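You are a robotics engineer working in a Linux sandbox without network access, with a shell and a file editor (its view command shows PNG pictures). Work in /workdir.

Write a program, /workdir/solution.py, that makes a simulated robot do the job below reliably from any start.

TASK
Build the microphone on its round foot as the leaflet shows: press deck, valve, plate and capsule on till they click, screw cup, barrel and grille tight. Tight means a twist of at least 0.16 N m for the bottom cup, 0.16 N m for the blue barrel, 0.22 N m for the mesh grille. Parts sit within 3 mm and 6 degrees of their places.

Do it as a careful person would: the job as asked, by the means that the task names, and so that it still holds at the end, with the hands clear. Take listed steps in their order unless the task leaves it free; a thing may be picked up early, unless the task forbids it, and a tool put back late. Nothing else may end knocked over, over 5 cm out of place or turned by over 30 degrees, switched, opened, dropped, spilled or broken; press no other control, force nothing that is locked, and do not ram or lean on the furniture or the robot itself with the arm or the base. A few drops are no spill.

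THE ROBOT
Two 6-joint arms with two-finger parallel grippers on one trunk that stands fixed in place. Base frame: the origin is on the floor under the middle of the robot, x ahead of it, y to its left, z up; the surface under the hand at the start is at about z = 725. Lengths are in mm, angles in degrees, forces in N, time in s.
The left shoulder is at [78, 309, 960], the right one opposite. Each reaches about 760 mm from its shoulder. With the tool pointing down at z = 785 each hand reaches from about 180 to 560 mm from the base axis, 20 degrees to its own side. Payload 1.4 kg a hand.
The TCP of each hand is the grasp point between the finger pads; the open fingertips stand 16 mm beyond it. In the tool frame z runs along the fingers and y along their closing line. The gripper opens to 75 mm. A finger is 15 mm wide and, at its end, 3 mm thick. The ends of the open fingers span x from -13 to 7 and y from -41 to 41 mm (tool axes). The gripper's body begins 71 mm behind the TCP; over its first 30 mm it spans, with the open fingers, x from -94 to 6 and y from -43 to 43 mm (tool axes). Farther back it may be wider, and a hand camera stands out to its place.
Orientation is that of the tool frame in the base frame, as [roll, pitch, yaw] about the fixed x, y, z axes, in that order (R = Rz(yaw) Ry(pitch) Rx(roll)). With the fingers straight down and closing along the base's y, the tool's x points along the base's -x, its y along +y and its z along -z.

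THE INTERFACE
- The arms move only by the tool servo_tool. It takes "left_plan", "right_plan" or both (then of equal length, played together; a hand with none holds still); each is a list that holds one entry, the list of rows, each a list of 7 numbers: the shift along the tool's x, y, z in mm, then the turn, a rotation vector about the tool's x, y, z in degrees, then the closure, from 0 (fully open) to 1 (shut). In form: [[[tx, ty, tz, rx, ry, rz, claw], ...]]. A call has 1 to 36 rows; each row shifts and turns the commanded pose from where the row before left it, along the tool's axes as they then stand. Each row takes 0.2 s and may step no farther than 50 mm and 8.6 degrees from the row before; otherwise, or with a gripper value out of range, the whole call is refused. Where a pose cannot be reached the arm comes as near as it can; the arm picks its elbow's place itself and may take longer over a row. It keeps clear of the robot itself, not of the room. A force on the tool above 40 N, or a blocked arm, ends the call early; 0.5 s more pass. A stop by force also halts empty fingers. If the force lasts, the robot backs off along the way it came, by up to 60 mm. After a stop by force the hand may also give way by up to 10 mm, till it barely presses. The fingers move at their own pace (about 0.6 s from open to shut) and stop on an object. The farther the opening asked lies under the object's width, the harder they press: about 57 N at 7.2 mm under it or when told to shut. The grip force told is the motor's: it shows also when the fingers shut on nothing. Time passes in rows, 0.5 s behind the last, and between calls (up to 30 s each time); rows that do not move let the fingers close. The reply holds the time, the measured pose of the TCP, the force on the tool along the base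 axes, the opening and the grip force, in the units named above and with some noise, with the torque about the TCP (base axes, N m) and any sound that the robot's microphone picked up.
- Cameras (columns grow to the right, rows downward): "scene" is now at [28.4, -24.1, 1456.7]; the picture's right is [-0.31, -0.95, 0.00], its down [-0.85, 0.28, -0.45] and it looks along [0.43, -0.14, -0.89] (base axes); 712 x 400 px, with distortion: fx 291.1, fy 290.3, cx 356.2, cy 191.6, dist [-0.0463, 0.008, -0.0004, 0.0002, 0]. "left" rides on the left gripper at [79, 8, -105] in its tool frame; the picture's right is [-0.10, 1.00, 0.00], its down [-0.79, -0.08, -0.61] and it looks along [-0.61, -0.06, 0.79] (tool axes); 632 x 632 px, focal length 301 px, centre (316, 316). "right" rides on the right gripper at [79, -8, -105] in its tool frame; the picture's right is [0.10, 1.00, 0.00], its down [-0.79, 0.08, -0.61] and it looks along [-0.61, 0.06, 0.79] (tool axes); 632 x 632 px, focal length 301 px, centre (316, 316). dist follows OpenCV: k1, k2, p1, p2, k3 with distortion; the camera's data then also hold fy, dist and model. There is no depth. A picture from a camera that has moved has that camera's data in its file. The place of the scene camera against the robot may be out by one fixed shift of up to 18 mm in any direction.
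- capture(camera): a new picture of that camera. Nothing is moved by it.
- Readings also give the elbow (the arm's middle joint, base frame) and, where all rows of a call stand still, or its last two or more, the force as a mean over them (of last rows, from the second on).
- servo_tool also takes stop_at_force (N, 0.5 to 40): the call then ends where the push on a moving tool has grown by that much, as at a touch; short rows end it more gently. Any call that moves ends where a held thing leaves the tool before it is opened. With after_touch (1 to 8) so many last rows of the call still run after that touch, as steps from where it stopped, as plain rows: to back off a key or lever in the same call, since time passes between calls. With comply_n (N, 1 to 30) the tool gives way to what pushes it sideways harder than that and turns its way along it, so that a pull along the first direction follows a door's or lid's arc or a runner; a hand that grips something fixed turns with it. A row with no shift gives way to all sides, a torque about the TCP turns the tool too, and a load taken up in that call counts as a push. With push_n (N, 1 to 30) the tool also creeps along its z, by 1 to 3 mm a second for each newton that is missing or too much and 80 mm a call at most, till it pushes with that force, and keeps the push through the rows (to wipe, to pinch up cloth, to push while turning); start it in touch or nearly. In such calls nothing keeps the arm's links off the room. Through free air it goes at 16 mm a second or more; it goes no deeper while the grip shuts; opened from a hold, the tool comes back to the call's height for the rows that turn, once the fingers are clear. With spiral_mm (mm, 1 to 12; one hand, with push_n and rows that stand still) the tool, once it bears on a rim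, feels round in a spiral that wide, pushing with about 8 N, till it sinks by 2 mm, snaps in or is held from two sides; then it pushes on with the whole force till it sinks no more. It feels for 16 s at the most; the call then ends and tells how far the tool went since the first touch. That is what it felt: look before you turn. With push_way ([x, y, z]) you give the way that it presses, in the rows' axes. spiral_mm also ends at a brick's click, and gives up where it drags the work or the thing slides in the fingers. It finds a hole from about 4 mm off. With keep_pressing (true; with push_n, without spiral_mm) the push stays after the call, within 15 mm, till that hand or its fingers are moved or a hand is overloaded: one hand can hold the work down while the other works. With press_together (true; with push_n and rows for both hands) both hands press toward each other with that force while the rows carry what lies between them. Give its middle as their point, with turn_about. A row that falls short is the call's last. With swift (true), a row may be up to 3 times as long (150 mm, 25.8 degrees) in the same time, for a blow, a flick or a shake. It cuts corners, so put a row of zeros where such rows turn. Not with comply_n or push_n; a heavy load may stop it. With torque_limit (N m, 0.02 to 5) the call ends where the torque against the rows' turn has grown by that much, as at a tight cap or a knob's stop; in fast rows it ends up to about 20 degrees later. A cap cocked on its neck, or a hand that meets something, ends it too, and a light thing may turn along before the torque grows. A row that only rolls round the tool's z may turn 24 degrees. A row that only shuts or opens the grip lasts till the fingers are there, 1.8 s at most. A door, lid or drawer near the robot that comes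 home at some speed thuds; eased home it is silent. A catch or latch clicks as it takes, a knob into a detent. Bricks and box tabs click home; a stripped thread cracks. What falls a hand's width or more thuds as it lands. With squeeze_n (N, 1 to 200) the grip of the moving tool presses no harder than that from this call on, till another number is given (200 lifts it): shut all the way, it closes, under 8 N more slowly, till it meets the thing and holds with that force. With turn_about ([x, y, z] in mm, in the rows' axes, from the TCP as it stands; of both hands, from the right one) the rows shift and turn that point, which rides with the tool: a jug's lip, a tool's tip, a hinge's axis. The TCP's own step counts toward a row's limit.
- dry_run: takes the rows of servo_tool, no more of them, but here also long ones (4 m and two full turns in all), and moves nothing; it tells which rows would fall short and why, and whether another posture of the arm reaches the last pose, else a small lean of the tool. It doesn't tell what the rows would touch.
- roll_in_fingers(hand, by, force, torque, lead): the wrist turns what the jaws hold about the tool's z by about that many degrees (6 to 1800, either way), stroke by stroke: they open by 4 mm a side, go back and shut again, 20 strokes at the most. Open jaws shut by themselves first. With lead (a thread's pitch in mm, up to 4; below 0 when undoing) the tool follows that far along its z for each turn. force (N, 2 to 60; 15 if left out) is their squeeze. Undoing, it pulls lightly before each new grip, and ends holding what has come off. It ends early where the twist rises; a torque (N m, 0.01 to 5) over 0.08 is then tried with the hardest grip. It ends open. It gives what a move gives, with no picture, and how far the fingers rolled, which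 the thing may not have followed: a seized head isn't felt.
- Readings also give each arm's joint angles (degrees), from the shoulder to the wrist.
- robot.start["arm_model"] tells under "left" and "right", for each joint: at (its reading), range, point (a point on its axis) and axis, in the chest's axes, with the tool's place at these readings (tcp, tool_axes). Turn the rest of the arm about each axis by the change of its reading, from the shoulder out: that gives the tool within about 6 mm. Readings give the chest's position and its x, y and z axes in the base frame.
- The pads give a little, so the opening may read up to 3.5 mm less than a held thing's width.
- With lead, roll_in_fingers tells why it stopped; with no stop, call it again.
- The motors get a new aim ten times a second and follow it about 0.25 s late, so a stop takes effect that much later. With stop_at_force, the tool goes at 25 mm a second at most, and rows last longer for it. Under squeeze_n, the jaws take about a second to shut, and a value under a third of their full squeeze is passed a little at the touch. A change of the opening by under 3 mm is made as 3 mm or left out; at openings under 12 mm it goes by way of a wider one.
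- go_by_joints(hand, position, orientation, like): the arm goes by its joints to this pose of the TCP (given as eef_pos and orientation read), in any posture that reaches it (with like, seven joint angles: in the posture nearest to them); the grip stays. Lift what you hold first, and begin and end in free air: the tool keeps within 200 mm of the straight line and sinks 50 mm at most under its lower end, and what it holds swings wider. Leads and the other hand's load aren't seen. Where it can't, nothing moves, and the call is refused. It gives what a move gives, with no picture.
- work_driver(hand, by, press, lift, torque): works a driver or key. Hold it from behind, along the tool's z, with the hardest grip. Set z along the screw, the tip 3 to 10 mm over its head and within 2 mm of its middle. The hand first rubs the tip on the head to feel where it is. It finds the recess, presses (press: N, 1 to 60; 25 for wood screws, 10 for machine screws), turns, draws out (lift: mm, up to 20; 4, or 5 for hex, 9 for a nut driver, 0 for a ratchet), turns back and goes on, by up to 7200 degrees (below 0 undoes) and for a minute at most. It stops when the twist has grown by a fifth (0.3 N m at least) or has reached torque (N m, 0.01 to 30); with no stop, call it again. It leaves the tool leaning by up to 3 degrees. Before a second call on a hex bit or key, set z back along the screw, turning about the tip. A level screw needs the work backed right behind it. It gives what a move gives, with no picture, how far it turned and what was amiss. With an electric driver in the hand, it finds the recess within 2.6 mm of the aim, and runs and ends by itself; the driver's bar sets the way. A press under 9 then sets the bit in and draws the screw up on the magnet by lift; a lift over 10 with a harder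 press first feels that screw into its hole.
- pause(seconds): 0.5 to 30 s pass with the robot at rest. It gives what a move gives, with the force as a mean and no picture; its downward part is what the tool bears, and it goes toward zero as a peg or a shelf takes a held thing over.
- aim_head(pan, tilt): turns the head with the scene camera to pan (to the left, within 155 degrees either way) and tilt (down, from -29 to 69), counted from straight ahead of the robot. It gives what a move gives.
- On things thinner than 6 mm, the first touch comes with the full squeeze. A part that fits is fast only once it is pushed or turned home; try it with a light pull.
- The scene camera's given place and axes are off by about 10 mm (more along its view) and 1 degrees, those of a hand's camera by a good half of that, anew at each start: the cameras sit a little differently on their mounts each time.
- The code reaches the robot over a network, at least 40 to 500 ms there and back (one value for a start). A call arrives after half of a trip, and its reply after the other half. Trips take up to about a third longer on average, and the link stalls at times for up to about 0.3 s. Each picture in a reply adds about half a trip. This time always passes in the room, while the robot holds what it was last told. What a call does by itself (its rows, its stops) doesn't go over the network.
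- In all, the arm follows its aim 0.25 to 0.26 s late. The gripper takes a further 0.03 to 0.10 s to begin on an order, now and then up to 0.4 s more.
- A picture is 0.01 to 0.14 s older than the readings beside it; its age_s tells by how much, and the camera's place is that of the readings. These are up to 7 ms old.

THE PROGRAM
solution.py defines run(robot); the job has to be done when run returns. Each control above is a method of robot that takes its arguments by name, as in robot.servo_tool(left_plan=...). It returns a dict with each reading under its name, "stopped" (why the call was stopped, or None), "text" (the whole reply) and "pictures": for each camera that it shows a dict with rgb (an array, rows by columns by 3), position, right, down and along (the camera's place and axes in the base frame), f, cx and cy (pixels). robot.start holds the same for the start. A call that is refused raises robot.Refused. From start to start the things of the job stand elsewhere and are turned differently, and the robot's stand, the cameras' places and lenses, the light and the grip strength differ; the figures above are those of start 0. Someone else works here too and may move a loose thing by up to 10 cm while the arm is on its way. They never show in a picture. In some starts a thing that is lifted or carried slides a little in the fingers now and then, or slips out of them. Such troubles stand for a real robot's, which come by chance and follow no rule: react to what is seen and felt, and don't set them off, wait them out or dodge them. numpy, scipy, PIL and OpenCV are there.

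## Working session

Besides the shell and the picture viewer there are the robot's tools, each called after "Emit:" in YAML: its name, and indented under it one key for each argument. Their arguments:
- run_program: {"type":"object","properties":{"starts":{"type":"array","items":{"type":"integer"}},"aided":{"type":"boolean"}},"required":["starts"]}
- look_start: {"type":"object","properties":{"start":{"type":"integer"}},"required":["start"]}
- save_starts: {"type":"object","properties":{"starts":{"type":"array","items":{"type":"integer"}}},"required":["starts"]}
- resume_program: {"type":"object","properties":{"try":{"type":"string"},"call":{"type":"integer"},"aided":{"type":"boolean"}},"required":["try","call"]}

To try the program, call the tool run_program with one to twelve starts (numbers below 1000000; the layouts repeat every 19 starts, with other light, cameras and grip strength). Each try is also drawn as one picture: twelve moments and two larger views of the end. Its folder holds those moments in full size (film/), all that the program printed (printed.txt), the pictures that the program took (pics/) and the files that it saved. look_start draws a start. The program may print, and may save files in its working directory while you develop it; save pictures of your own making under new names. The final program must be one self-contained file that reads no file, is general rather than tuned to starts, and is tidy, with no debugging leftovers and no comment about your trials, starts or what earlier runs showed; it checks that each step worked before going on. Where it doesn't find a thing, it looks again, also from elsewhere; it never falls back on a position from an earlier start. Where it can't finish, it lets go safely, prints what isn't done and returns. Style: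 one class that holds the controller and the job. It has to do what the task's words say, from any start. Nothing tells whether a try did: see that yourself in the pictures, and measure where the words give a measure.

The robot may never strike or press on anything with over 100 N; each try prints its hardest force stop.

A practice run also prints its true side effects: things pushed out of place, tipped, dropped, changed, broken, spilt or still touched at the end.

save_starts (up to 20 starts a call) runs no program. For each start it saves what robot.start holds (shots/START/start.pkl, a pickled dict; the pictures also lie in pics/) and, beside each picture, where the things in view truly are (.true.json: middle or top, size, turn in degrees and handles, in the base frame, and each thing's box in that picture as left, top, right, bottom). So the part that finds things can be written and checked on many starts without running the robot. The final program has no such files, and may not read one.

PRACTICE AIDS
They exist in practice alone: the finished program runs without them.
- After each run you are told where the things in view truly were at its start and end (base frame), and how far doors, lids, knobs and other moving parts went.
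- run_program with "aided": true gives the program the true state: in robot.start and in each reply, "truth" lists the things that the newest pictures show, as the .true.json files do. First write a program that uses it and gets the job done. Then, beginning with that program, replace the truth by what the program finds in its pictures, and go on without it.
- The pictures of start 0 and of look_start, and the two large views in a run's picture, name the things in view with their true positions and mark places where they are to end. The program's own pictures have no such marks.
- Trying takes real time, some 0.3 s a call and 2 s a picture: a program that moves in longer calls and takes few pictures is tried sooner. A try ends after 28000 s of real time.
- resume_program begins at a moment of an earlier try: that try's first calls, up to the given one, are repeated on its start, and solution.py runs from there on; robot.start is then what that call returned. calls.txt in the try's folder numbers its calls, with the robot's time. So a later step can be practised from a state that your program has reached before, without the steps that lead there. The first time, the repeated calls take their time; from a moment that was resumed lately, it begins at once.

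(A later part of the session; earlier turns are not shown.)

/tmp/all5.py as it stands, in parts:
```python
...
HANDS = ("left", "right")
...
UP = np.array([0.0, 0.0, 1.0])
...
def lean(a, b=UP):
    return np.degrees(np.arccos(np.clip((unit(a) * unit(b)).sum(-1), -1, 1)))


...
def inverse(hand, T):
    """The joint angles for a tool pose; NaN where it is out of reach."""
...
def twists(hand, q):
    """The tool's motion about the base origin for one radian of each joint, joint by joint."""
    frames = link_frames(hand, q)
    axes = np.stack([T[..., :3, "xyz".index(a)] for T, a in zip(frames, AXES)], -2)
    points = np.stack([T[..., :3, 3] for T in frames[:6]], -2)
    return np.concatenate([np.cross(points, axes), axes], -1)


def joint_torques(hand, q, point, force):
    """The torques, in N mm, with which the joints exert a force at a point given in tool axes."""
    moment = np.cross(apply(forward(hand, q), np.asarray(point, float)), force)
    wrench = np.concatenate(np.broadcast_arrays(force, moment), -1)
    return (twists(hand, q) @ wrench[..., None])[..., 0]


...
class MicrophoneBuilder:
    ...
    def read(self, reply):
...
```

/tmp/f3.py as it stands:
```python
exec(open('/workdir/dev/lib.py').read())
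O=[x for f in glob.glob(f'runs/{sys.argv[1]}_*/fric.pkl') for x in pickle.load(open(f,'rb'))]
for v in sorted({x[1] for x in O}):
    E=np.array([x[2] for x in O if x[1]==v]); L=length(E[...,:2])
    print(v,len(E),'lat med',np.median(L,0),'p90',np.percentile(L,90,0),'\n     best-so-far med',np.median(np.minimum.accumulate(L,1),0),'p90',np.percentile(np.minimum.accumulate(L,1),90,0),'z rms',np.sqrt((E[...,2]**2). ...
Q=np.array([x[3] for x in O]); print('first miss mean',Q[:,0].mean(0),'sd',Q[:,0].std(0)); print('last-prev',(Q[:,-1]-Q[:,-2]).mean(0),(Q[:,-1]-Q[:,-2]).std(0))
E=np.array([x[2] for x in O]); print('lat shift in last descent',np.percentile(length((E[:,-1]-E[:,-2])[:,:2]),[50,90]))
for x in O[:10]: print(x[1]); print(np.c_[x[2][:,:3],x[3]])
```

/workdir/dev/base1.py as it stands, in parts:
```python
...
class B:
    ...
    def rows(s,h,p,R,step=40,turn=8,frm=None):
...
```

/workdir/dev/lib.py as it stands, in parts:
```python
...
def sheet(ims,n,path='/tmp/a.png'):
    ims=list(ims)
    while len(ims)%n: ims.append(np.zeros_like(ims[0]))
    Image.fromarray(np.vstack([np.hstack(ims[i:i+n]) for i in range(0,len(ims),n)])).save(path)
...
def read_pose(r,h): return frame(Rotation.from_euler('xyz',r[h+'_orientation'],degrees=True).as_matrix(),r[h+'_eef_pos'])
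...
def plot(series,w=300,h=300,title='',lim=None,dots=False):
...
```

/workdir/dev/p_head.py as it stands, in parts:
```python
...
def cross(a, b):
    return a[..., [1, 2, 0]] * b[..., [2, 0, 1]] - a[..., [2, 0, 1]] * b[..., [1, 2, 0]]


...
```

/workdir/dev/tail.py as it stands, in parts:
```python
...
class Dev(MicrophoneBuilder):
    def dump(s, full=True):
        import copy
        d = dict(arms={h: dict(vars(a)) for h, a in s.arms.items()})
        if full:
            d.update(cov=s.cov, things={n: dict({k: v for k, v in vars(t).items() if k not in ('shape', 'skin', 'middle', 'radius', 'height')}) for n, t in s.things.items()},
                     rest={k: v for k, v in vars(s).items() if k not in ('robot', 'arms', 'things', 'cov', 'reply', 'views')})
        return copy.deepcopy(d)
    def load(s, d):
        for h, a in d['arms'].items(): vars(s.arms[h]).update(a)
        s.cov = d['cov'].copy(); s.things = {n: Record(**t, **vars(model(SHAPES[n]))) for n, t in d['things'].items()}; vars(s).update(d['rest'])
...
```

Emit:
run_program:
  starts: [16,17]
  aided: true

```text
start 16: the program ran to its end; ended at 1470 s after 404 calls; force stops 0; side effects: none; picture: runs/013_start16/film.png
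truly, at the start (base frame, mm): round microphone foot middle [558.0, -59.0, 761.0], turned 142.0 degrees; copper transformer middle [633.0, 133.0, 748.0], turned -33.0 degrees; green circuit card middle [461.0, 198.0, 767.0], turned -90.0 degrees; red trim ring middle [570.0, -232.0, 741.0], turned 112.0 degrees; yellow windscreen middle [390.0, -237.0, 758.0], turned -31.0 degrees; bottom cup middle [475.0, 148.0, 751.0], turned 2.0 degrees; valve deck middle [570.0, 208.0, 752.0], turned 171.0 degrees; slim glass valve middle [575.0, 80.0, 746.0], turned 149.0 degrees; blue barrel middle [358.0, 274.0, 748.0], turned 158.0 degrees; capsule plate middle [389.0, -84.0, 736.0], turned -22.0 degrees; gold capsule middle [428.0, -8.0, 745.0], turned -165.0 degrees; mesh grille middle [363.0, -354.0, 748.0], turned 108.0 degrees; teal t-shirt middle [553.0, 465.0, 760.0], its own corners (two of the hem, then the upper outer ends) [[473.0, 471.0, 727.0], [552.0, 491.0, 726.0], [571.0, 367.0, 726.0], [493.0, 538.0, 728.0]], the middle of its top edge [646.0, 413.0, 727.0], 18% lying open; red synth plug middle [450.0, -426.0, 744.0], turned 0.0 degrees; microphone parts board middle [570.0, -30.0, 737.0], turned -90.0 degrees; red synth plug middle [487.0, -426.0, 744.0], turned 0.0 degrees
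truly, at the end (base frame, mm): round microphone foot middle [558.0, -59.0, 761.0], turned 142.0 degrees; green circuit card middle [461.0, 198.0, 767.0], turned -90.0 degrees; yellow windscreen middle [390.0, -237.0, 758.0], turned -31.0 degrees; bottom cup middle [475.0, 148.0, 751.0], turned 2.0 degrees; valve deck middle [570.0, 208.0, 752.0], turned 171.0 degrees; slim glass valve middle [575.0, 80.0, 746.0], turned 149.0 degrees; blue barrel middle [358.0, 274.0, 748.0], turned 158.0 degrees; capsule plate middle [389.0, -84.0, 736.0], turned -22.0 degrees; gold capsule middle [428.0, -8.0, 745.0], turned -165.0 degrees; microphone parts board middle [570.0, -30.0, 737.0], turned -90.0 degrees; teal t-shirt middle [553.0, 465.0, 760.0], its own corners (two of the hem, then the upper outer ends) [[473.0, 471.0, 727.0], [552.0, 491.0, 726.0], [571.0, 367.0, 726.0], [493.0, 538.0, 728.0]], the middle of its top edge [646.0, 413.0, 727.0], 18% lying open

start 17: the program ran to its end; ended at 1343 s after 404 calls; force stops 0; side effects: none; picture: runs/013_start17/film.png
truly, at the start (base frame, mm): round microphone foot middle [572.0, -3.0, 761.0], turned -144.0 degrees; copper transformer middle [534.0, 199.0, 748.0], turned 33.0 degrees; green circuit card middle [411.0, 198.0, 767.0], turned -90.0 degrees; red trim ring middle [570.0, -237.0, 741.0], turned -83.0 degrees; yellow windscreen middle [347.0, -331.0, 759.0], turned -23.0 degrees; bottom cup middle [410.0, 125.0, 751.0], turned -90.0 degrees; valve deck middle [512.0, 121.0, 752.0], turned 89.0 degrees; slim glass valve middle [399.0, 89.0, 746.0], turned 95.0 degrees; blue barrel middle [381.0, 282.0, 760.0], turned 70.0 degrees; capsule plate middle [325.0, 27.0, 736.0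], turned -132.0 degrees; gold capsule middle [447.0, -178.0, 745.0], turned 26.0 degrees; mesh grille middle [323.0, -235.0, 748.0], turned -43.0 degrees; red synth plug middle [400.0, -426.0, 744.0], turned 0.0 degrees; red synth plug middle [437.0, -426.0, 744.0], turned 0.0 degrees; microphone parts board middle [520.0, -30.0, 737.0], turned -90.0 degrees; blue synth plug middle [474.0, -426.0, 744.0], turned 0.0 degrees
truly, at the end (base frame, mm): round microphone foot middle [572.0, -3.0, 761.0], turned -144.0 degrees; copper transformer middle [534.0, 199.0, 748.0], turned 33.0 degrees; green circuit card middle [411.0, 198.0, 767.0], turned -90.0 degrees; red trim ring middle [570.0, -237.0, 741.0], turned -83.0 degrees; yellow windscreen middle [347.0, -331.0, 759.0], turned -23.0 degrees; bottom cup middle [410.0, 125.0, 751.0], turned -90.0 degrees; valve deck middle [512.0, 121.0, 752.0], turned 89.0 degrees; slim glass valve middle [399.0, 89.0, 746.0], turned 95.0 degrees; blue barrel middle [381.0, 282.0, 760.0], turned 70.0 degrees; capsule plate middle [325.0, 27.0, 736.0], turned -132.0 degrees; gold capsule middle [447.0, -178.0, 745.0], turned 26.0 degrees; mesh grille middle [323.0, -235.0, 748.0], turned -43.0 degrees; microphone parts board middle [520.0, -30.0, 737.0], turned -90.0 degrees; teal t-shirt middle [503.0, 465.0, 760.0], its own corners (two of the hem, then the upper outer ends) [[423.0, 471.0, 727.0], [502.0, 491.0, 726.0], [521.0, 367.0, 726.0], [443.0, 538.0, 728.0]], the middle of its top edge [596.0, 413.0, 727.0], 18% lying open; red synth plug middle [400.0, -426.0, 744.0], turned 0.0 degrees; red synth plug middle [437.0, -426.0, 744.0], turned 0.0 degrees
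```

```bash
cd /workdir; python /tmp/f3.py 013 | head -54; sed -n 10,30p runs/013_start16/calls.txt | tr '\n' ';'
```

```text
0 20 lat med [1.72 1.83 1.37 0.92 0.92 0.82 0.98] p90 [2.52 2.79 2.37 1.53 2.05 1.8  2.29] 
     best-so-far med [1.72 1.34 1.05 0.67 0.54 0.45 0.43] p90 [2.52 2.31 2.26 1.29 1.27 1.27 0.85] z rms [2.8  2.11 1.05 0.82 0.93 1.22 2.78] ang [0.4  0.26 0.18 0.14 0.15 0.19 0.2 ]
1 20 lat med [1.73 1.54 1.02 1.22 1.   0.92 1.59] p90 [3.25 2.95 2.34 2.38 1.66 2.39 2.54] 
     best-so-far med [1.73 1.3  0.81 0.51 0.5  0.5  0.47] p90 [3.25 2.48 1.44 1.39 1.06 0.72 0.61] z rms [3.79 2.07 1.17 1.06 0.98 0.95 1.66] ang [0.58 0.27 0.18 0.16 0.13 0.16 0.27]
2 20 lat med [1.79 2.03 1.57 1.06 1.21 0.87 0.92] p90 [3.24 3.47 3.11 1.95 2.1  1.58 2.42] 
     best-so-far med [1.79 1.43 1.03 0.94 0.64 0.46 0.46] p90 [3.24 2.62 1.92 1.39 1.11 0.85 0.85] z rms [3.06 1.8  1.28 0.83 0.86 1.21 1.27] ang [0.52 0.24 0.22 0.16 0.17 0.15 0.13]
3 20 lat med [2.56 1.99 1.13 1.33 1.17 0.97 0.82] p90 [3.71 3.07 2.55 2.03 1.65 2.27 2.34] 
     best-so-far med [2.56 1.77 0.93 0.59 0.52 0.5  0.45] p90 [3.71 2.64 1.6  1.53 1.18 1.12 1.12] z rms [3.54 1.3  1.   0.95 0.85 1.19 0.95] ang [0.62 0.24 0.15 0.13 0.14 0.18 0.15]
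4 20 lat med [2.44 2.14 1.08 0.94 0.79 0.59 1.08] p90 [3.71 3.33 1.56 1.38 1.42 1.16 2.07] 
     best-so-far med [2.44 1.7  0.97 0.82 0.49 0.33 0.32] p90 [3.71 2.85 1.56 1.25 1.04 0.67 0.64] z rms [2.82 1.66 1.38 1.18 0.97 0.75 2.72] ang [0.48 0.28 0.23 0.19 0.18 0.18 0.25]
first miss mean [-0.   -0.02  0.15 -0.05 -0.03 -0.77] sd [0.2  0.59 0.43 0.27 0.12 0.43]
last-prev [ 0.01  0.08  0.18 -0.25  0.01  0.02] [0.11 0.32 0.45 0.29 0.1  0.14]
lat shift in last descent [1.21 3.3 ]
0
[[ 1.23 -0.3  -2.01  0.07  0.41 -0.11 -0.3   0.    0.38]
 [ 0.13  1.4   0.59  0.21 -0.17  0.12  0.12 -0.07  0.12]
 [-0.47  0.4   0.29  0.   -0.16  0.16 -0.   -0.   -0.09]
 [-0.27 -0.    0.49 -0.02 -0.09  0.01  0.08 -0.   -0.11]
 [-0.47 -0.3   0.39 -0.09 -0.06 -0.01  0.07 -0.   -0.08]
 [-0.47 -0.4   0.29 -0.1  -0.03 -0.02  0.06 -0.   -0.09]
 [ 1.23 -0.2  -2.31  0.15  0.32  0.09 -0.49 -0.07  0.06]]
1
[[-0.01  0.95 -3.16  0.11  0.46  0.11 -0.14 -0.01 -0.01]
 [-0.51 -1.25 -0.96 -0.16  0.38 -0.33  0.15 -0.08 -0.07]
 [-0.41 -0.65 -0.06 -0.14 -0.03  0.04 -0.08  0.07 -0.16]
 [ 0.39 -0.25  0.74  0.02 -0.1  -0.04 -0.    0.   -0.09]
 [ 0.09  0.05  1.04  0.11 -0.13 -0.03  0.08 -0.21  0.09]
 [-0.21  0.55 -1.96 -0.01  0.24  0.11 -0.14  0.07  0.18]
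 [-0.21 -0.15 -1.56 -0.04  0.11  0.21 -0.32  0.   -0.05]]
2
[[-0.33 -0.59  4.76 -0.13 -0.96  0.24  0.    0.08 -0.1 ]
 [ 0.27 -0.69  1.46  0.01 -0.04 -0.28  0.26 -0.08 -0.26]
 [-1.13  0.81  1.86  0.   -0.48  0.31  0.11 -0.08 -0.07]
 [ 0.37 -0.09 -0.14  0.04  0.19 -0.24  0.19  0.01 -0.13]
 [-1.73  0.01  1.16 -0.19 -0.33  0.23  0.1  -0.   -0.06]
 [ 2.47 -0.49 -1.74  0.16  0.4  -0.25 -0.31  0.13  0.09]
 [ 0.67 -0.99 -1.04  0.    0.38 -0.33  0.02 -0.06 -0.07]]
3
[[ 0.36 -0.3   3.6   0.06 -0.9   0.36 -0.23  0.01 -0.49]
 [-0.34  0.5   0.7   0.12 -0.15  0.08  0.12 -0.13 -0.33]
 [-0.44 -1.3  -1.1  -0.2   0.22 -0.06 -0.16  0.   -0.05]
 [-0.54 -0.7   0.5  -0.15  0.11 -0.26  0.29  0.05 -0.2 ]
 [-0.24  0.8  -0.    0.08 -0.18  0.27 -0.13 -0.09  0.23]
 [ 0.56 -0.4  -0.6   0.03  0.08  0.   -0.18  0.04 -0.22]
 [-0.04  0.8  -0.4   0.06 -0.18  0.35 -0.26  0.04  0.11]]
4
[[-1.75 -1.01 -1.78 -0.29  0.43 -0.16  0.14 -0.01 -0.3 ]
 [-1.55 -0.51  0.22 -0.22 -0.03  0.01  0.12  0.02 -0.34]
 [ 0.05  0.99 -0.18  0.1  -0.06  0.15  0.01  0.02 -0.02]
 [ 1.15  0.29  1.32  0.2  -0.14 -0.13  0.08 -0.04 -0.01]
 [ 0.25  0.19  1.12  0.06 -0.05 -0.18  0.24  0.   -0.06]
 [-0.05 -0.31  0.42 -0.03 -0.07 -0.01 -0.02 -0.02  0.05]
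 [-0.25  0.89 -3.18  0.05  0.07  0.65 -0.62  0.02 -0.06]]
0
10 27.1 s servo_tool;11 29.6 s servo_tool;12 33.1 s servo_tool;13 36.7 s servo_tool;14 40.2 s servo_tool;15 43.7 s servo_tool;16 47.2 s servo_tool;17 50.7 s servo_tool;18 53.3 s servo_tool;19 55.2 s servo_tool;20 57.7 s servo_tool;21 62.9 s servo_tool;22 67.8 s servo_tool;23 72.8 s servo_tool;24 77.7 s servo_tool;25 82.6 s servo_tool;26 87.5 s servo_tool;27 89.7 s servo_tool;28 92.2 s servo_tool;29 96.3 s servo_tool;30 100.4 s servo_tool;
```

```bash
cd /workdir; cat > /tmp/f4.py <<'E'
exec(open('/workdir/dev/lib.py').read())
D=[]
for f in sorted(glob.glob('runs/01[0-3]_*/log.pkl')):
    L=pickle.load(open(f,'rb')); last={}
    for n,k,o,st in L[1:]:
        if n=='capture': continue
        for h in HANDS:
            q=inverse(h,read_pose(o,h)); a=st['arms'][h]
            if n=='servo_tool' and h+'_plan' in k and h in last and not o['stopped'] and a['load']==0 and not a['held']:
                R=np.array(k[h+'_plan'][0]); still=len(R)-1-np.flatnonzero(np.abs(R[:,:6]).max(1)>0).max(initial=-1)
                dith=f[5:8]=='013' and len(R)>7
                if not dith: D.append(np.r_[q,q-last[h][0],a['aim']-q,still,len(R),a['aim']-last[h][1],int(f[5:8])])
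            last[h]=q,a['aim']
D=np.array(D); pickle.dump(D,open('/tmp/D.pkl','wb')); print(len(D))
for j in range(6):
  for lo,hi in((.25,.6),(.6,1.2),(1.2,8)):
    s=f'J{j+1} {lo}-{hi}: '
    for sg in(-1,1):
        k=(D[:,6+j]*sg>lo)&(D[:,6+j]*sg<hi)&(D[:,18]>=2)&(D[:,20+j]*sg>0)
        e=D[k,12+j]
        if k.sum()<8: s+=' '*40; continue
        A=np.c_[np.ones(k.sum()),D[k,1]-25]; c=np.linalg.lstsq(A,e,rcond=None)[0]
        s+=f' n{k.sum():4d} {e.mean():5.2f}±{e.std():.2f} fit {c[0]:5.2f} {c[1]:6.3f} ±{(e-A@c).std():.2f} |'
    print(s)
E
python /tmp/f4.py
```

```text
3650
J1 0.25-0.6:  n  58 -0.30±0.14 fit -0.30 -0.000 ±0.14 | n  65  0.23±0.14 fit  0.21  0.003 ±0.14 |
J1 0.6-1.2:  n  18 -0.39±0.12 fit -0.42  0.007 ±0.12 | n  21  0.42±0.12 fit  0.40  0.005 ±0.12 |
J1 1.2-8:  n  50 -0.42±0.12 fit -0.42 -0.000 ±0.12 | n  53  0.41±0.12 fit  0.41 -0.001 ±0.12 |
J2 0.25-0.6:  n 189 -1.45±0.35 fit -1.36 -0.021 ±0.20 | n 416  1.04±0.25 fit  0.95  0.014 ±0.19 |
J2 0.6-1.2:  n  29 -1.45±0.31 fit -1.38 -0.015 ±0.28 | n 169  0.92±0.24 fit  0.87  0.008 ±0.23 |
J2 1.2-8:  n  42 -1.55±0.24 fit -1.49 -0.015 ±0.24 | n 127  0.95±0.24 fit  0.91  0.010 ±0.24 |
J3 0.25-0.6:  n 129 -0.82±0.29 fit -0.83  0.001 ±0.29 | n 148  0.68±0.33 fit  0.69 -0.001 ±0.33 |
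J3 0.6-1.2:  n  39 -0.55±0.30 fit -0.60  0.006 ±0.29 | n 100  0.86±0.37 fit  0.94 -0.014 ±0.36 |
J3 1.2-8:  n  37 -0.75±0.38 fit -0.74 -0.003 ±0.38 | n 268  0.90±0.32 fit  0.88  0.006 ±0.32 |
J4 0.25-0.6:  n 202 -0.73±0.26 fit -0.71 -0.003 ±0.26 | n 156  0.01±0.53 fit -0.06  0.011 ±0.53 |
J4 0.6-1.2:  n 279 -0.56±0.26 fit -0.55 -0.001 ±0.26 | n 141 -0.05±0.53 fit -0.08  0.006 ±0.53 |
J4 1.2-8:  n 419 -0.60±0.27 fit -0.62  0.006 ±0.27 | n  33 -0.12±0.52 fit -0.01 -0.023 ±0.51 |
J5 0.25-0.6:  n 224 -0.42±0.40 fit -0.42 -0.000 ±0.40 | n 249  0.25±0.49 fit  0.23  0.004 ±0.49 |
J5 0.6-1.2:  n  70 -0.19±0.37 fit -0.14 -0.009 ±0.36 | n  74  0.18±0.39 fit  0.20 -0.004 ±0.39 |
J5 1.2-8:                                                                                 
J6 0.25-0.6:  n  79 -0.52±0.35 fit -0.53  0.002 ±0.35 | n 106  0.38±0.14 fit  0.39 -0.002 ±0.14 |
J6 0.6-1.2:  n  15 -0.61±0.26 fit -0.63  0.006 ±0.26 | n  26  0.41±0.36 fit  0.52 -0.031 ±0.34 |
J6 1.2-8:  n  53 -0.62±0.30 fit -0.64  0.004 ±0.30 | n  54  0.40±0.37 fit  0.30  0.026 ±0.37 |
```

```bash
cd /workdir; cat > /tmp/f5.py <<'E'
exec(open('/workdir/dev/lib.py').read())
R={j:[] for j in range(6)}
for f in sorted(glob.glob('runs/01[02]_*/log.pkl')):
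    L=pickle.load(open(f,'rb')); hist={h:[] for h in HANDS}
    for n,k,o,st in L[1:]:
        if n!='servo_tool': continue
        for h in HANDS:
            if h+'_plan' not in k: continue
            q=inverse(h,read_pose(o,h)); a=st['arms'][h]; rows=np.array(k[h+'_plan'][0])
            H=hist[h]; H.append((q,a['aim'],a['way'],rows,a['load']))
            if len(H)<3 or a['load']: continue
            plain=(len(rows)==4 and np.abs(rows[1:,:6]).max()<1e-6) if f[5:8]=='012' else False
            if not plain: continue
            for j in range(6):
                da=H[-1][1][j]-H[-2][1][j]; dq=H[-1][0][j]-H[-2][0][j]
                if abs(da)>.02: R[j].append((abs(da),dq*np.sign(da),H[-1][2][j]!=H[-2][2][j],np.sign(da),(H[-2][1][j]-H[-2][0][j])*np.sign(da),(H[-1][1][j]-H[-2][0][j])*np.sign(da)))
ims=[]
for j in range(5):
    A=np.array(R[j]); 
    if len(A)<3: continue
    ims.append(plot([A[(A[:,2]==r)&(A[:,3]==s)][:,:2] for r in(0,1) for s in(-1,1)],400,300,f'J{j+1} dq vs daim',dots=True))
    ims.append(plot([A[(A[:,2]==r)&(A[:,3]==s)][:,[5,1]] for r in(0,1) for s in(-1,1)],400,300,f'J{j+1} dq vs newaim-q',dots=True))
sheet(ims,4)
E
python /tmp/f5.py
```

```text
(no output)
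```

View /tmp/a.png

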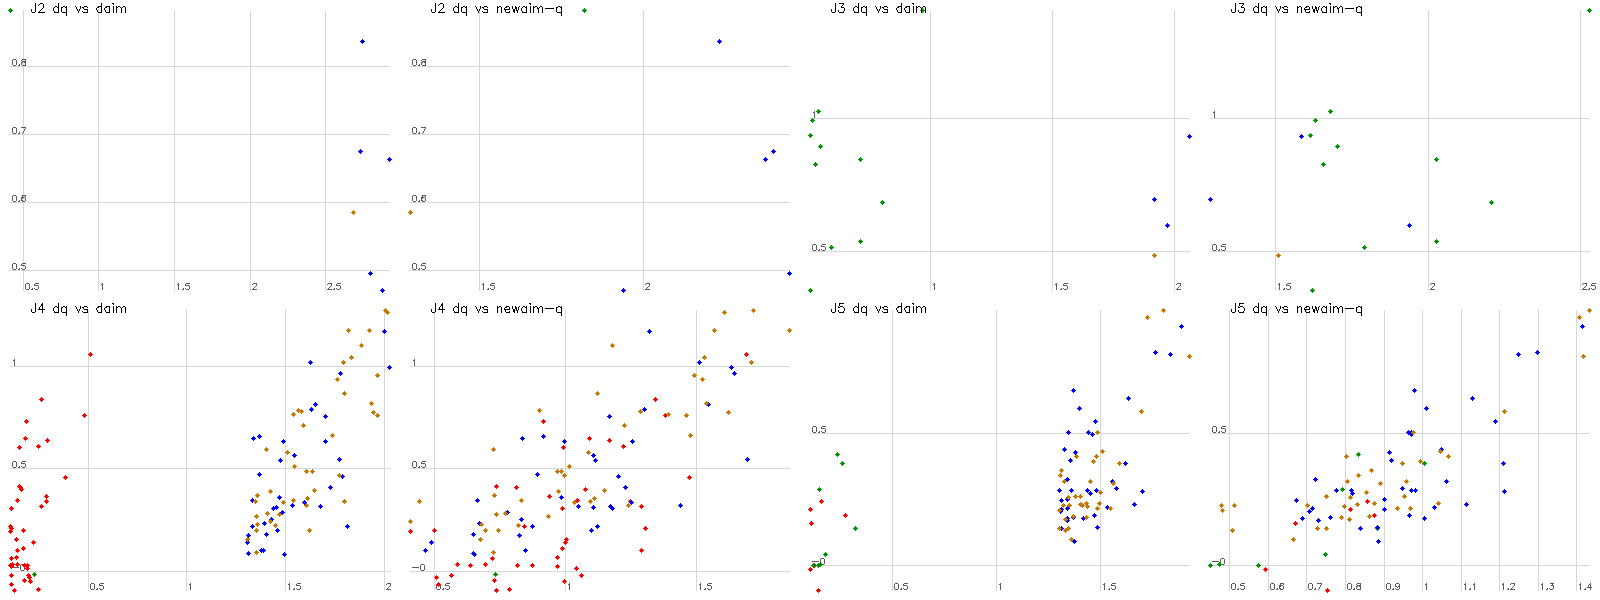

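```bash
cd /workdir; cat > /tmp/f6.py <<'E'
exec(open('/workdir/dev/lib.py').read())
for f in sorted(glob.glob('runs/011_*/log.pkl'))+['runs/010_start8/log.pkl']:
    L=pickle.load(open(f,'rb')); X=[];Y=[]
    for n,k,o,st in L[1:]:
        if n!='servo_tool': continue
        for h in HANDS:
            if h+'_plan' not in k or not st['arms'][h]['in_step']: continue
            T=read_pose(o,h); q=inverse(h,T); F=np.array(o[h+'_force']); M=np.array(o[h+'_torque'])*1000+np.cross(T[:3,3],F)
            X.append(st['arms'][h]['aim']-q); Y.append(-twists(h,q)@np.r_[F,M]/1000)
    X=np.radians(X);Y=np.array(Y)
    print(f,[('%.1f r%.2f'%(np.polyfit(X[:,j],Y[:,j],1)[0],np.corrcoef(X[:,j],Y[:,j])[0,1])) for j in range(6)])
E
python /tmp/f6.py; grep -n "push\|aim-q\|stroke\|down\|over" runs/010_start8/printed.txt | head -40
```

```text
runs/011_start16/log.pkl ['28.8 r0.60', '-16.0 r-0.71', '92.2 r0.89', '79.6 r0.88', '9.8 r0.73', '5.7 r0.82']
runs/011_start17/log.pkl ['26.0 r0.47', '-14.8 r-0.69', '85.5 r0.90', '79.7 r0.81', '9.2 r0.69', '5.4 r0.79']
runs/011_start18/log.pkl ['29.9 r0.60', '-16.9 r-0.72', '85.7 r0.90', '80.1 r0.84', '10.8 r0.74', '5.5 r0.78']
runs/010_start8/log.pkl ['11.5 r0.32', '23.0 r0.48', '23.7 r0.51', '-5.5 r-0.12', '5.5 r0.44', '0.0 r0.04']
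41:   rel over cup [ 0.66 -1.1  10.72] tilt [-0.13  0.  ] t 156.7 F [-2.7  3.3 -0.4] [0.01, 0.0, 0.0] w 45.8
44:== cup_over call 107 t 156.7
45:   rel down cup [0.58 1.04 8.04] tilt [-0.41 -0.06] t 158.8 F [-1.5  1.6  0.4] [0.06, 0.03, 0.0] w 45.8
46:   rel push 3 cup [-0.22  2.16  4.17] tilt [-0.08 -0.86] t 160.8 F [-1.2 -2.5  2.4] [0.7, 0.11, 0.01] w 45.8
47:      aim-q [ 0.39  1.15  0.49 -0.33  0.45  0.52]
48:   rel push 6 cup [-0.38  2.62  3.58] tilt [-0.05 -1.  ] t 162.8 F [ 0.3 -2.7  6.3] [0.83, 0.11, -0.03] w 45.8
49:      aim-q [ 0.38  1.93  0.83 -0.66  0.92  0.64]
52:   stroke 0 True turned -149 aim-q [-0.32 -0.4   1.48 -0.8  -0.04  1.33]
53:   rel stroke cup [0.92 0.73 3.15] tilt [-0.75 -0.6 ] t 169.4 F [ 2.  -1.9  3.2] [-0.22, 0.12, 0.07] w 45.8
59:   stroke 1 True turned -150 aim-q [-0.12 -0.79  1.04  0.34  0.41  0.42]
60:   rel stroke cup [ 0.22 -0.36  2.05] tilt [-0.07 -1.16] t 187.4 F [ 3.5 -5.1  2.5] [0.4, 0.37, 0.08] w 46.3
66:   stroke 2 True turned -149 aim-q [-0.19 -0.81  1.42 -0.98 -0.14  1.56]
67:   rel stroke cup [ 0.28 -0.07  4.62] tilt [-0.44  0.04] t 205.4 F [ 3.5 -2.9  2. ] [-0.19, 0.19, 0.07] w 45.6
73:   stroke 3 True turned -149 aim-q [-0.36 -0.92  1.14 -0.69  0.25  1.25]
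74:   rel stroke cup [-0.82 -1.41  4.64] tilt [-0.17 -0.49] t 223.6 F [ 2.8 -2.8  1.8] [-0.11, 0.09, 0.07] w 45.8
80:   stroke 4 True turned -149 aim-q [-0.17 -0.85  1.15 -0.25  0.12  1.64]
81:   rel stroke cup [0.43 0.49 6.2 ] tilt [-0.17 -0.35] t 241.7 F [ 2.  -2.6  1.7] [-0.15, 0.15, 0.07] w 46.1
87:   stroke 5 True turned -149 aim-q [-0.3  -0.61  0.94  0.    0.29  1.34]
88:   rel stroke cup [-0.1  -0.39  6.62] tilt [ 0.13 -0.65] t 258.5 F [ 2.1 -1.1  1.8] [-0.08, 0.16, 0.07] w 45.6
94:   stroke 6 True turned -149 aim-q [-0.19 -0.35  1.5  -1.25 -0.68  1.13]
95:   rel stroke cup [0.6  0.71 8.49] tilt [-0.68 -0.62] t 276.6 F [ 2.6 -4.4  4.1] [0.37, 0.25, 0.09] w 45.8
102:   stroke 7 False turned -73 aim-q [0. 0. 0. 0. 0. 0.]
103:   rel stroke cup [-0.1  -1.18  9.32] tilt [-0.21 -0.07] t 293.6 F [-0.8 -0.1 -0.5] [-0.01, -0.02, 0.02] w 45.4
128:    stroke = b.bring(name); hand = b.things[name].holder; b.rel(name, 'over'); b.tr(name, 'foot'); b.mark(name + '_over')
130:    seat, stroke, work = self.work_postures(name)
```

```bash
cd /workdir; cat > /tmp/f7.py <<'E'
exec(open('/workdir/dev/lib.py').read())
X=[];Y=[];W=[]
for f in sorted(glob.glob('runs/010_*/log.pkl')):
    L=pickle.load(open(f,'rb'))
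    for i,(n,k,o,st) in enumerate(L[1:]):
        if n!='servo_tool': continue
        for h in HANDS:
            a=st['arms'][h]
            if h+'_plan' not in k or a['held']!='foot' or not a['load']: continue
            T=read_pose(o,h); q=inverse(h,T)
            if T[2,3]<768+7*(T[0,3]>400): continue
            print(f[5:16],i+1,h[0],T[:3,3],'tilt %.0f'%lean(-T[:3,2]),'tau',joint_torques(h,q,(0,0,0),UP*13)/1000,'e',a['aim']-q,'way',a['way'].astype(int),o['stopped'] or '')
E
python /tmp/f7.py
```

```text
010_start0/ 66 l [585.8   7.9 781.3] tilt 34 tau [ 0.   -7.56 -4.44 -1.27  0.05 -0.01] e [-0.13 -5.96 -3.86 -7.99  0.65 -0.53] way [ 1 -1 -1 -1  1 -1] stopped in row 5 (left hand): the arm was blocked; the commanded pose is now the measured one
010_start0/ 67 l [558.5  22.8 784.6] tilt 26 tau [ 0.   -7.15 -4.05 -0.85  0.05 -0.  ] e [ 0.04 -3.63 -4.09 -0.99  0.08  0.16] way [ 0 -1 -1  1  0  0] 
010_start0/ 71 l [281.  -40.7 803.3] tilt 31 tau [ 0.   -5.02 -3.57 -1.12 -0.04 -0.02] e [-0.68 -5.64 -1.06 -6.24 -0.12  0.47] way [-1 -1  1 -1 -1  1] 
010_start0/ 73 l [281.4 -40.7 785.3] tilt 31 tau [ 0.   -5.02 -3.41 -1.09 -0.02 -0.01] e [-0.63 -1.85 -1.55 -6.27  0.83  0.15] way [-1  1  1 -1  1  1] 
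010_start0/ 74 l [278.3 -39.6 774.2] tilt 30 tau [ 0.   -4.99 -3.28 -1.04 -0.02 -0.01] e [-0.61 -1.9  -1.27 -6.21  0.82 -0.56] way [-1  1  1 -1  1 -1] 
010_start0/ 75 l [278.  -39.6 771.5] tilt 30 tau [ 0.   -4.99 -3.26 -1.05 -0.01 -0.01] e [-0.51 -1.61 -1.15 -6.15  0.62 -0.39] way [-1  1  1 -1  1 -1] 
010_start0/ 76 l [279.3 -40.2 768.9] tilt 30 tau [ 0.   -5.   -3.25 -1.06 -0.02 -0.01] e [-0.25 -1.55 -1.07 -5.5  -0.09  0.38] way [ 1  1  1 -1 -1  1] 
010_start0/ 77 l [278.1 -41.  768. ] tilt 30 tau [ 0.   -5.   -3.24 -1.06 -0.01 -0.01] e [-0.55 -1.64 -0.88 -3.94  0.88  0.41] way [-1  1  1  1  1  1] 
010_start0/ 78 l [278.7 -40.4 768.5] tilt 30 tau [ 0.   -5.   -3.24 -1.06 -0.01 -0.01] e [-0.09 -2.62 -0.73 -3.48  0.89  0.39] way [ 1 -1  1  1  1  1] 
010_start0/ 79 l [278.7 -40.  768. ] tilt 30 tau [ 0.   -5.   -3.24 -1.05 -0.01 -0.01] e [-0.11 -1.64 -0.57 -3.05  0.86  0.46] way [1 1 1 1 1 1] 
010_start0/ 80 l [278.7 -40.1 768.4] tilt 30 tau [ 0.   -5.   -3.24 -1.06 -0.02 -0.01] e [-0.15 -2.6  -0.5  -2.52  0.97  0.42] way [ 1 -1  1  1  1  1] 
010_start13 34 l [573.7  32.1 785.2] tilt 32 tau [ 0.   -7.27 -4.3  -1.19  0.02  0.01] e [ 0.37 -4.94 -3.98 -6.64  1.05  0.37] way [ 1 -1 -1 -1  1  1] 
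010_start13 35 l [554.8  41.9 792.1] tilt 26 tau [ 0.   -6.99 -4.01 -0.83  0.02  0.01] e [ 0.36 -9.71 -4.52 -7.64 -0.72  0.53] way [ 1 -1 -1  1 -1  1] stopped in row 6 (left hand): the arm was blocked; the commanded pose is now the measured one
010_start5/ 34 r [590.1  -6.  779.5] tilt 31 tau [ 0.   -7.62 -4.36 -1.11 -0.08 -0.01] e [ 0.13 -5.52 -2.99 -6.92 -1.16  0.28] way [ 1 -1 -1 -1 -1  1] 
010_start5/ 35 r [590.2  -9.3 815.5] tilt 30 tau [ 0.   -7.6  -4.33 -1.05 -0.08 -0.01] e [-0.22 -6.37 -3.61 -5.   -0.96 -0.56] way [-1  1 -1  1 -1 -1] 
010_start5/ 37 r [267.  -19.6 798.7] tilt 29 tau [ 0.   -4.27 -3.25 -0.97  0.16 -0.  ] e [ 0.38 -4.55 -0.96 -6.32  1.68 -0.51] way [ 1 -1  1 -1  1 -1] 
010_start5/ 39 r [267.9 -16.2 775.6] tilt 30 tau [ 0.   -4.31 -3.04 -1.02  0.16 -0.  ] e [ 0.48 -1.75 -0.94 -7.51  1.47  0.62] way [ 1  1  1 -1  1  1] 
010_start5/ 40 r [265.9 -13.5 770. ] tilt 30 tau [ 0.   -4.32 -2.99 -1.04  0.16 -0.  ] e [ 0.24 -1.81 -0.61 -7.62  1.59  0.43] way [ 1  1  1 -1  1  1] 
010_start8/ 60 r [491.6 -29.9 776.7] tilt 14 tau [ 0.   -6.36 -3.37 -0.22 -0.06 -0.01] e [-0.24 -4.78 -3.22 -1.64 -0.51  0.46] way [-1 -1 -1 -1 -1  1] 
010_start8/ 61 r [488.8 -33.1 817.5] tilt 13 tau [ 0.   -6.31 -3.38 -0.14 -0.07 -0.01] e [-0.38 -6.33 -4.   -0.12 -0.37 -0.51] way [-1 -1 -1  1 -1 -1] 
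010_start8/ 63 r [289.4 -27.6 799.7] tilt 12 tau [ 0.   -4.37 -2.75 -0.1  -0.05 -0.01] e [ 0.38 -4.86 -0.91 -1.59 -0.13  0.74] way [ 1 -1  1 -1 -1  1] 
010_start8/ 65 r [289.1 -24.4 780.4] tilt 13 tau [ 0.   -4.4  -2.66 -0.16 -0.03 -0.01] e [ 0.42 -1.63 -0.84 -2.43  0.45  0.76] way [ 1  1  1 -1  1  1] 
010_start8/ 66 r [288.1 -25.6 770.9] tilt 13 tau [ 0.   -4.38 -2.58 -0.15 -0.04 -0.01] e [ 0.52 -1.63 -0.66 -2.62 -0.54  0.8 ] way [ 1  1  1 -1 -1  1] 
```

```bash
cd /workdir; sed -i "s/'tau',joint_torques(h,q,(0,0,0),UP\*13)\/1000,/'lead %.0f %.0f'%(length(gap(T,forward(h,a['aim']))[:3]),length(gap(T,forward(h,a['aim']))[3:])\/RAD),len(k[h+'_plan'][0]),o['time'],/" /tmp/f7.py; python /tmp/f7.py | grep -v "start0/ 7[4-9]" | cut -c1-170; python - <<'E'
import pickle,glob,numpy as np
np.set_printoptions(precision=1,suppress=True,linewidth=200)
for s,cs in ((0,(65,66)),(13,(33,34,35))):
    L=pickle.load(open(f'/workdir/runs/010_start{s}/log.pkl','rb'))
    for c in cs:
        n,k,o,st=L[c]; print(s,c,o['time'],o['left_eef_pos'],o['left_orientation'],o['left_force']); print(np.array(k['left_plan'][0]))
    print(o['text'][:600])
for f in sorted(glob.glob('/workdir/runs/00[2-7]*/printed.txt')):
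    t=open(f).read()
    if 'blocked' in t: print(f,[l[:200] for l in t.split('\n') if 'blocked' in l])
E
```

```text
010_start0/ 66 l [585.8   7.9 781.3] tilt 34 lead 123 18 5 91.4 e [-0.13 -5.96 -3.86 -7.99  0.65 -0.53] way [ 1 -1 -1 -1  1 -1] stopped in row 5 (left hand): the arm was 
010_start0/ 67 l [558.5  22.8 784.6] tilt 26 lead 69 9 6 93.2 e [ 0.04 -3.63 -4.09 -0.99  0.08  0.16] way [ 0 -1 -1  1  0  0] 
010_start0/ 71 l [281.  -40.7 803.3] tilt 31 lead 72 13 11 101.2 e [-0.68 -5.64 -1.06 -6.24 -0.12  0.47] way [-1 -1  1 -1 -1  1] 
010_start0/ 73 l [281.4 -40.7 785.3] tilt 31 lead 51 10 4 103.0 e [-0.63 -1.85 -1.55 -6.27  0.83  0.15] way [-1  1  1 -1  1  1] 
010_start0/ 80 l [278.7 -40.1 768.4] tilt 30 lead 33 6 2 110.3 e [-0.15 -2.6  -0.5  -2.52  0.97  0.42] way [ 1 -1  1  1  1  1] 
010_start13 34 l [573.7  32.1 785.2] tilt 32 lead 106 16 4 52.6 e [ 0.37 -4.94 -3.98 -6.64  1.05  0.37] way [ 1 -1 -1 -1  1  1] 
010_start13 35 l [554.8  41.9 792.1] tilt 26 lead 154 22 6 55.0 e [ 0.36 -9.71 -4.52 -7.64 -0.72  0.53] way [ 1 -1 -1  1 -1  1] stopped in row 6 (left hand): the arm was 
010_start5/ 34 r [590.1  -6.  779.5] tilt 31 lead 105 15 4 59.2 e [ 0.13 -5.52 -2.99 -6.92 -1.16  0.28] way [ 1 -1 -1 -1 -1  1] 
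010_start5/ 35 r [590.2  -9.3 815.5] tilt 30 lead 108 15 6 61.4 e [-0.22 -6.37 -3.61 -5.   -0.96 -0.56] way [-1  1 -1  1 -1 -1] 
010_start5/ 37 r [267.  -19.6 798.7] tilt 29 lead 61 12 15 66.5 e [ 0.38 -4.55 -0.96 -6.32  1.68 -0.51] way [ 1 -1  1 -1  1 -1] 
010_start5/ 39 r [267.9 -16.2 775.6] tilt 30 lead 50 10 4 69.2 e [ 0.48 -1.75 -0.94 -7.51  1.47  0.62] way [ 1  1  1 -1  1  1] 
010_start5/ 40 r [265.9 -13.5 770. ] tilt 30 lead 48 10 2 70.7 e [ 0.24 -1.81 -0.61 -7.62  1.59  0.43] way [ 1  1  1 -1  1  1] 
010_start8/ 60 r [491.6 -29.9 776.7] tilt 14 lead 70 10 3 92.8 e [-0.24 -4.78 -3.22 -1.64 -0.51  0.46] way [-1 -1 -1 -1 -1  1] 
010_start8/ 61 r [488.8 -33.1 817.5] tilt 13 lead 81 10 6 94.6 e [-0.38 -6.33 -4.   -0.12 -0.37 -0.51] way [-1 -1 -1  1 -1 -1] 
010_start8/ 63 r [289.4 -27.6 799.7] tilt 12 lead 42 7 10 98.0 e [ 0.38 -4.86 -0.91 -1.59 -0.13  0.74] way [ 1 -1  1 -1 -1  1] 
010_start8/ 65 r [289.1 -24.4 780.4] tilt 13 lead 26 5 4 99.9 e [ 0.42 -1.63 -0.84 -2.43  0.45  0.76] way [ 1  1  1 -1  1  1] 
010_start8/ 66 r [288.1 -25.6 770.9] tilt 13 lead 25 5 2 101.0 e [ 0.52 -1.63 -0.66 -2.62 -0.54  0.8 ] way [ 1  1  1 -1 -1  1] 
0 65 89.2 [583.9, 7.6, 780.6] [-178.1, 33.6, 159.8] [-3.6, 1.4, -0.3]
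[[0. 0. 0. 0. 0. 0. 1.]]
0 66 91.4 [585.8, 7.9, 781.3] [-178.3, 34.0, 159.9] [3.5, -2.8, -3.2]
[[-20.6  -1.8  -7.8   0.2  -3.4  -0.2   1. ]
 [-20.9  -1.8  -7.6   0.2  -3.4  -0.2   1. ]
 [-21.3  -1.8  -7.4   0.2  -3.4  -0.2   1. ]
 [-21.6  -1.9  -7.2   0.2  -3.4  -0.2   1. ]
 [-21.9  -1.9  -6.9   0.2  -3.4  -0.3   1. ]]
time: 91.4
left_eef_pos: [585.8, 7.9, 781.3]
left_orientation: [-178.3, 34.0, 159.9]
left_force: [3.5, -2.8, -3.2]
left_torque: [0.16, 0.06, 0.07]
left_gripper_width: 25.5
left_gripper_force: 57.0
left_joint angles: [29.5, 65.4, 0.0, 53.2, 27.5, 93.5, 7.7]
left_elbow: [286.1, 171.8, 1070.0]
right_eef_pos: [266.7, -234.5, 771.6]
right_orientation: [-176.3, -1.2, -107.3]
right_force: [-0.2, 1.0, 0.6]
right_torque: [0.02, 0.0, -0.03]
right_gripper_width: 45.5
right_gripper_force: 0.0
right_joint angles: [28.4, 15.2, 0.0, 142.7, 20.4, 93.5, -44.4]
right_elbow: [137.9, -258.0, 1214.9]
left joints a
13 33 51.1 [571.2, 32.0, 781.2] [179.6, 31.8, 152.3] [1.7, -2.4, 1.3]
[[0. 0. 0. 0. 0. 0. 1.]]
13 34 52.6 [573.7, 32.1, 785.2] [179.4, 32.4, 152.3] [-7.0, 2.7, -10.6]
[[-25.2   0.5 -10.2  -0.   -4.   -0.1   1. ]
 [-25.7   0.5 -10.   -0.   -4.   -0.1   1. ]
 [-26.2   0.5  -9.7  -0.   -4.   -0.1   1. ]
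 [-26.6   0.5  -9.4  -0.   -4.   -0.1   1. ]]
13 35 55.0 [554.8, 41.9, 792.1] [179.4, 25.5, 152.3] [0.3, -0.7, -10.1]
[[ -4.4  -2.3  -9.3   0.6   0.6   0.2   1. ]
 [-11.3   0.7 -13.5  -0.   -0.    0.    1. ]
 [-11.2   0.7 -13.5  -0.   -0.    0.    1. ]
 [ -5.6  -3.2  -6.8   1.2  -0.    0.    1. ]
 [ -2.2   0.1  -2.7  -0.   -0.    0.    1. ]
 [  0.    0.    0.    0.    0.    0.    1. ]]
time: 55.0
left_eef_pos: [554.8, 41.9, 792.1]
left_orientation: [179.4, 25.5, 152.3]
left_force: [0.3, -0.7, -10.1]
left_torque: [0.03, -0.02, 0.02]
left_gripper_width: 25.6
left_gripper_force: 50.8
left_joint angles: [27.7, 60.5, 0.0, 57.4, 36.5, 90.6, 0.0]
left_elbow: [281.0, 184.1, 1090.0]
right_eef_pos: [337.4, -92.6, 895.4]
right_orientation: [-180.0, -1.0, -143.2]
right_force: [0.5, 0.4, 0.2]
right_torque: [0.0, -0.02, 0.01]
right_gripper_width: 74.9
right_gripper_force: 0.1
right_joint angles: [36.8, 29.1, 0.0, 87.4, 64.5, 90.0, 0.0]
right_elbow: [179.0, -210.9, 1191.1]
left joints allo
```

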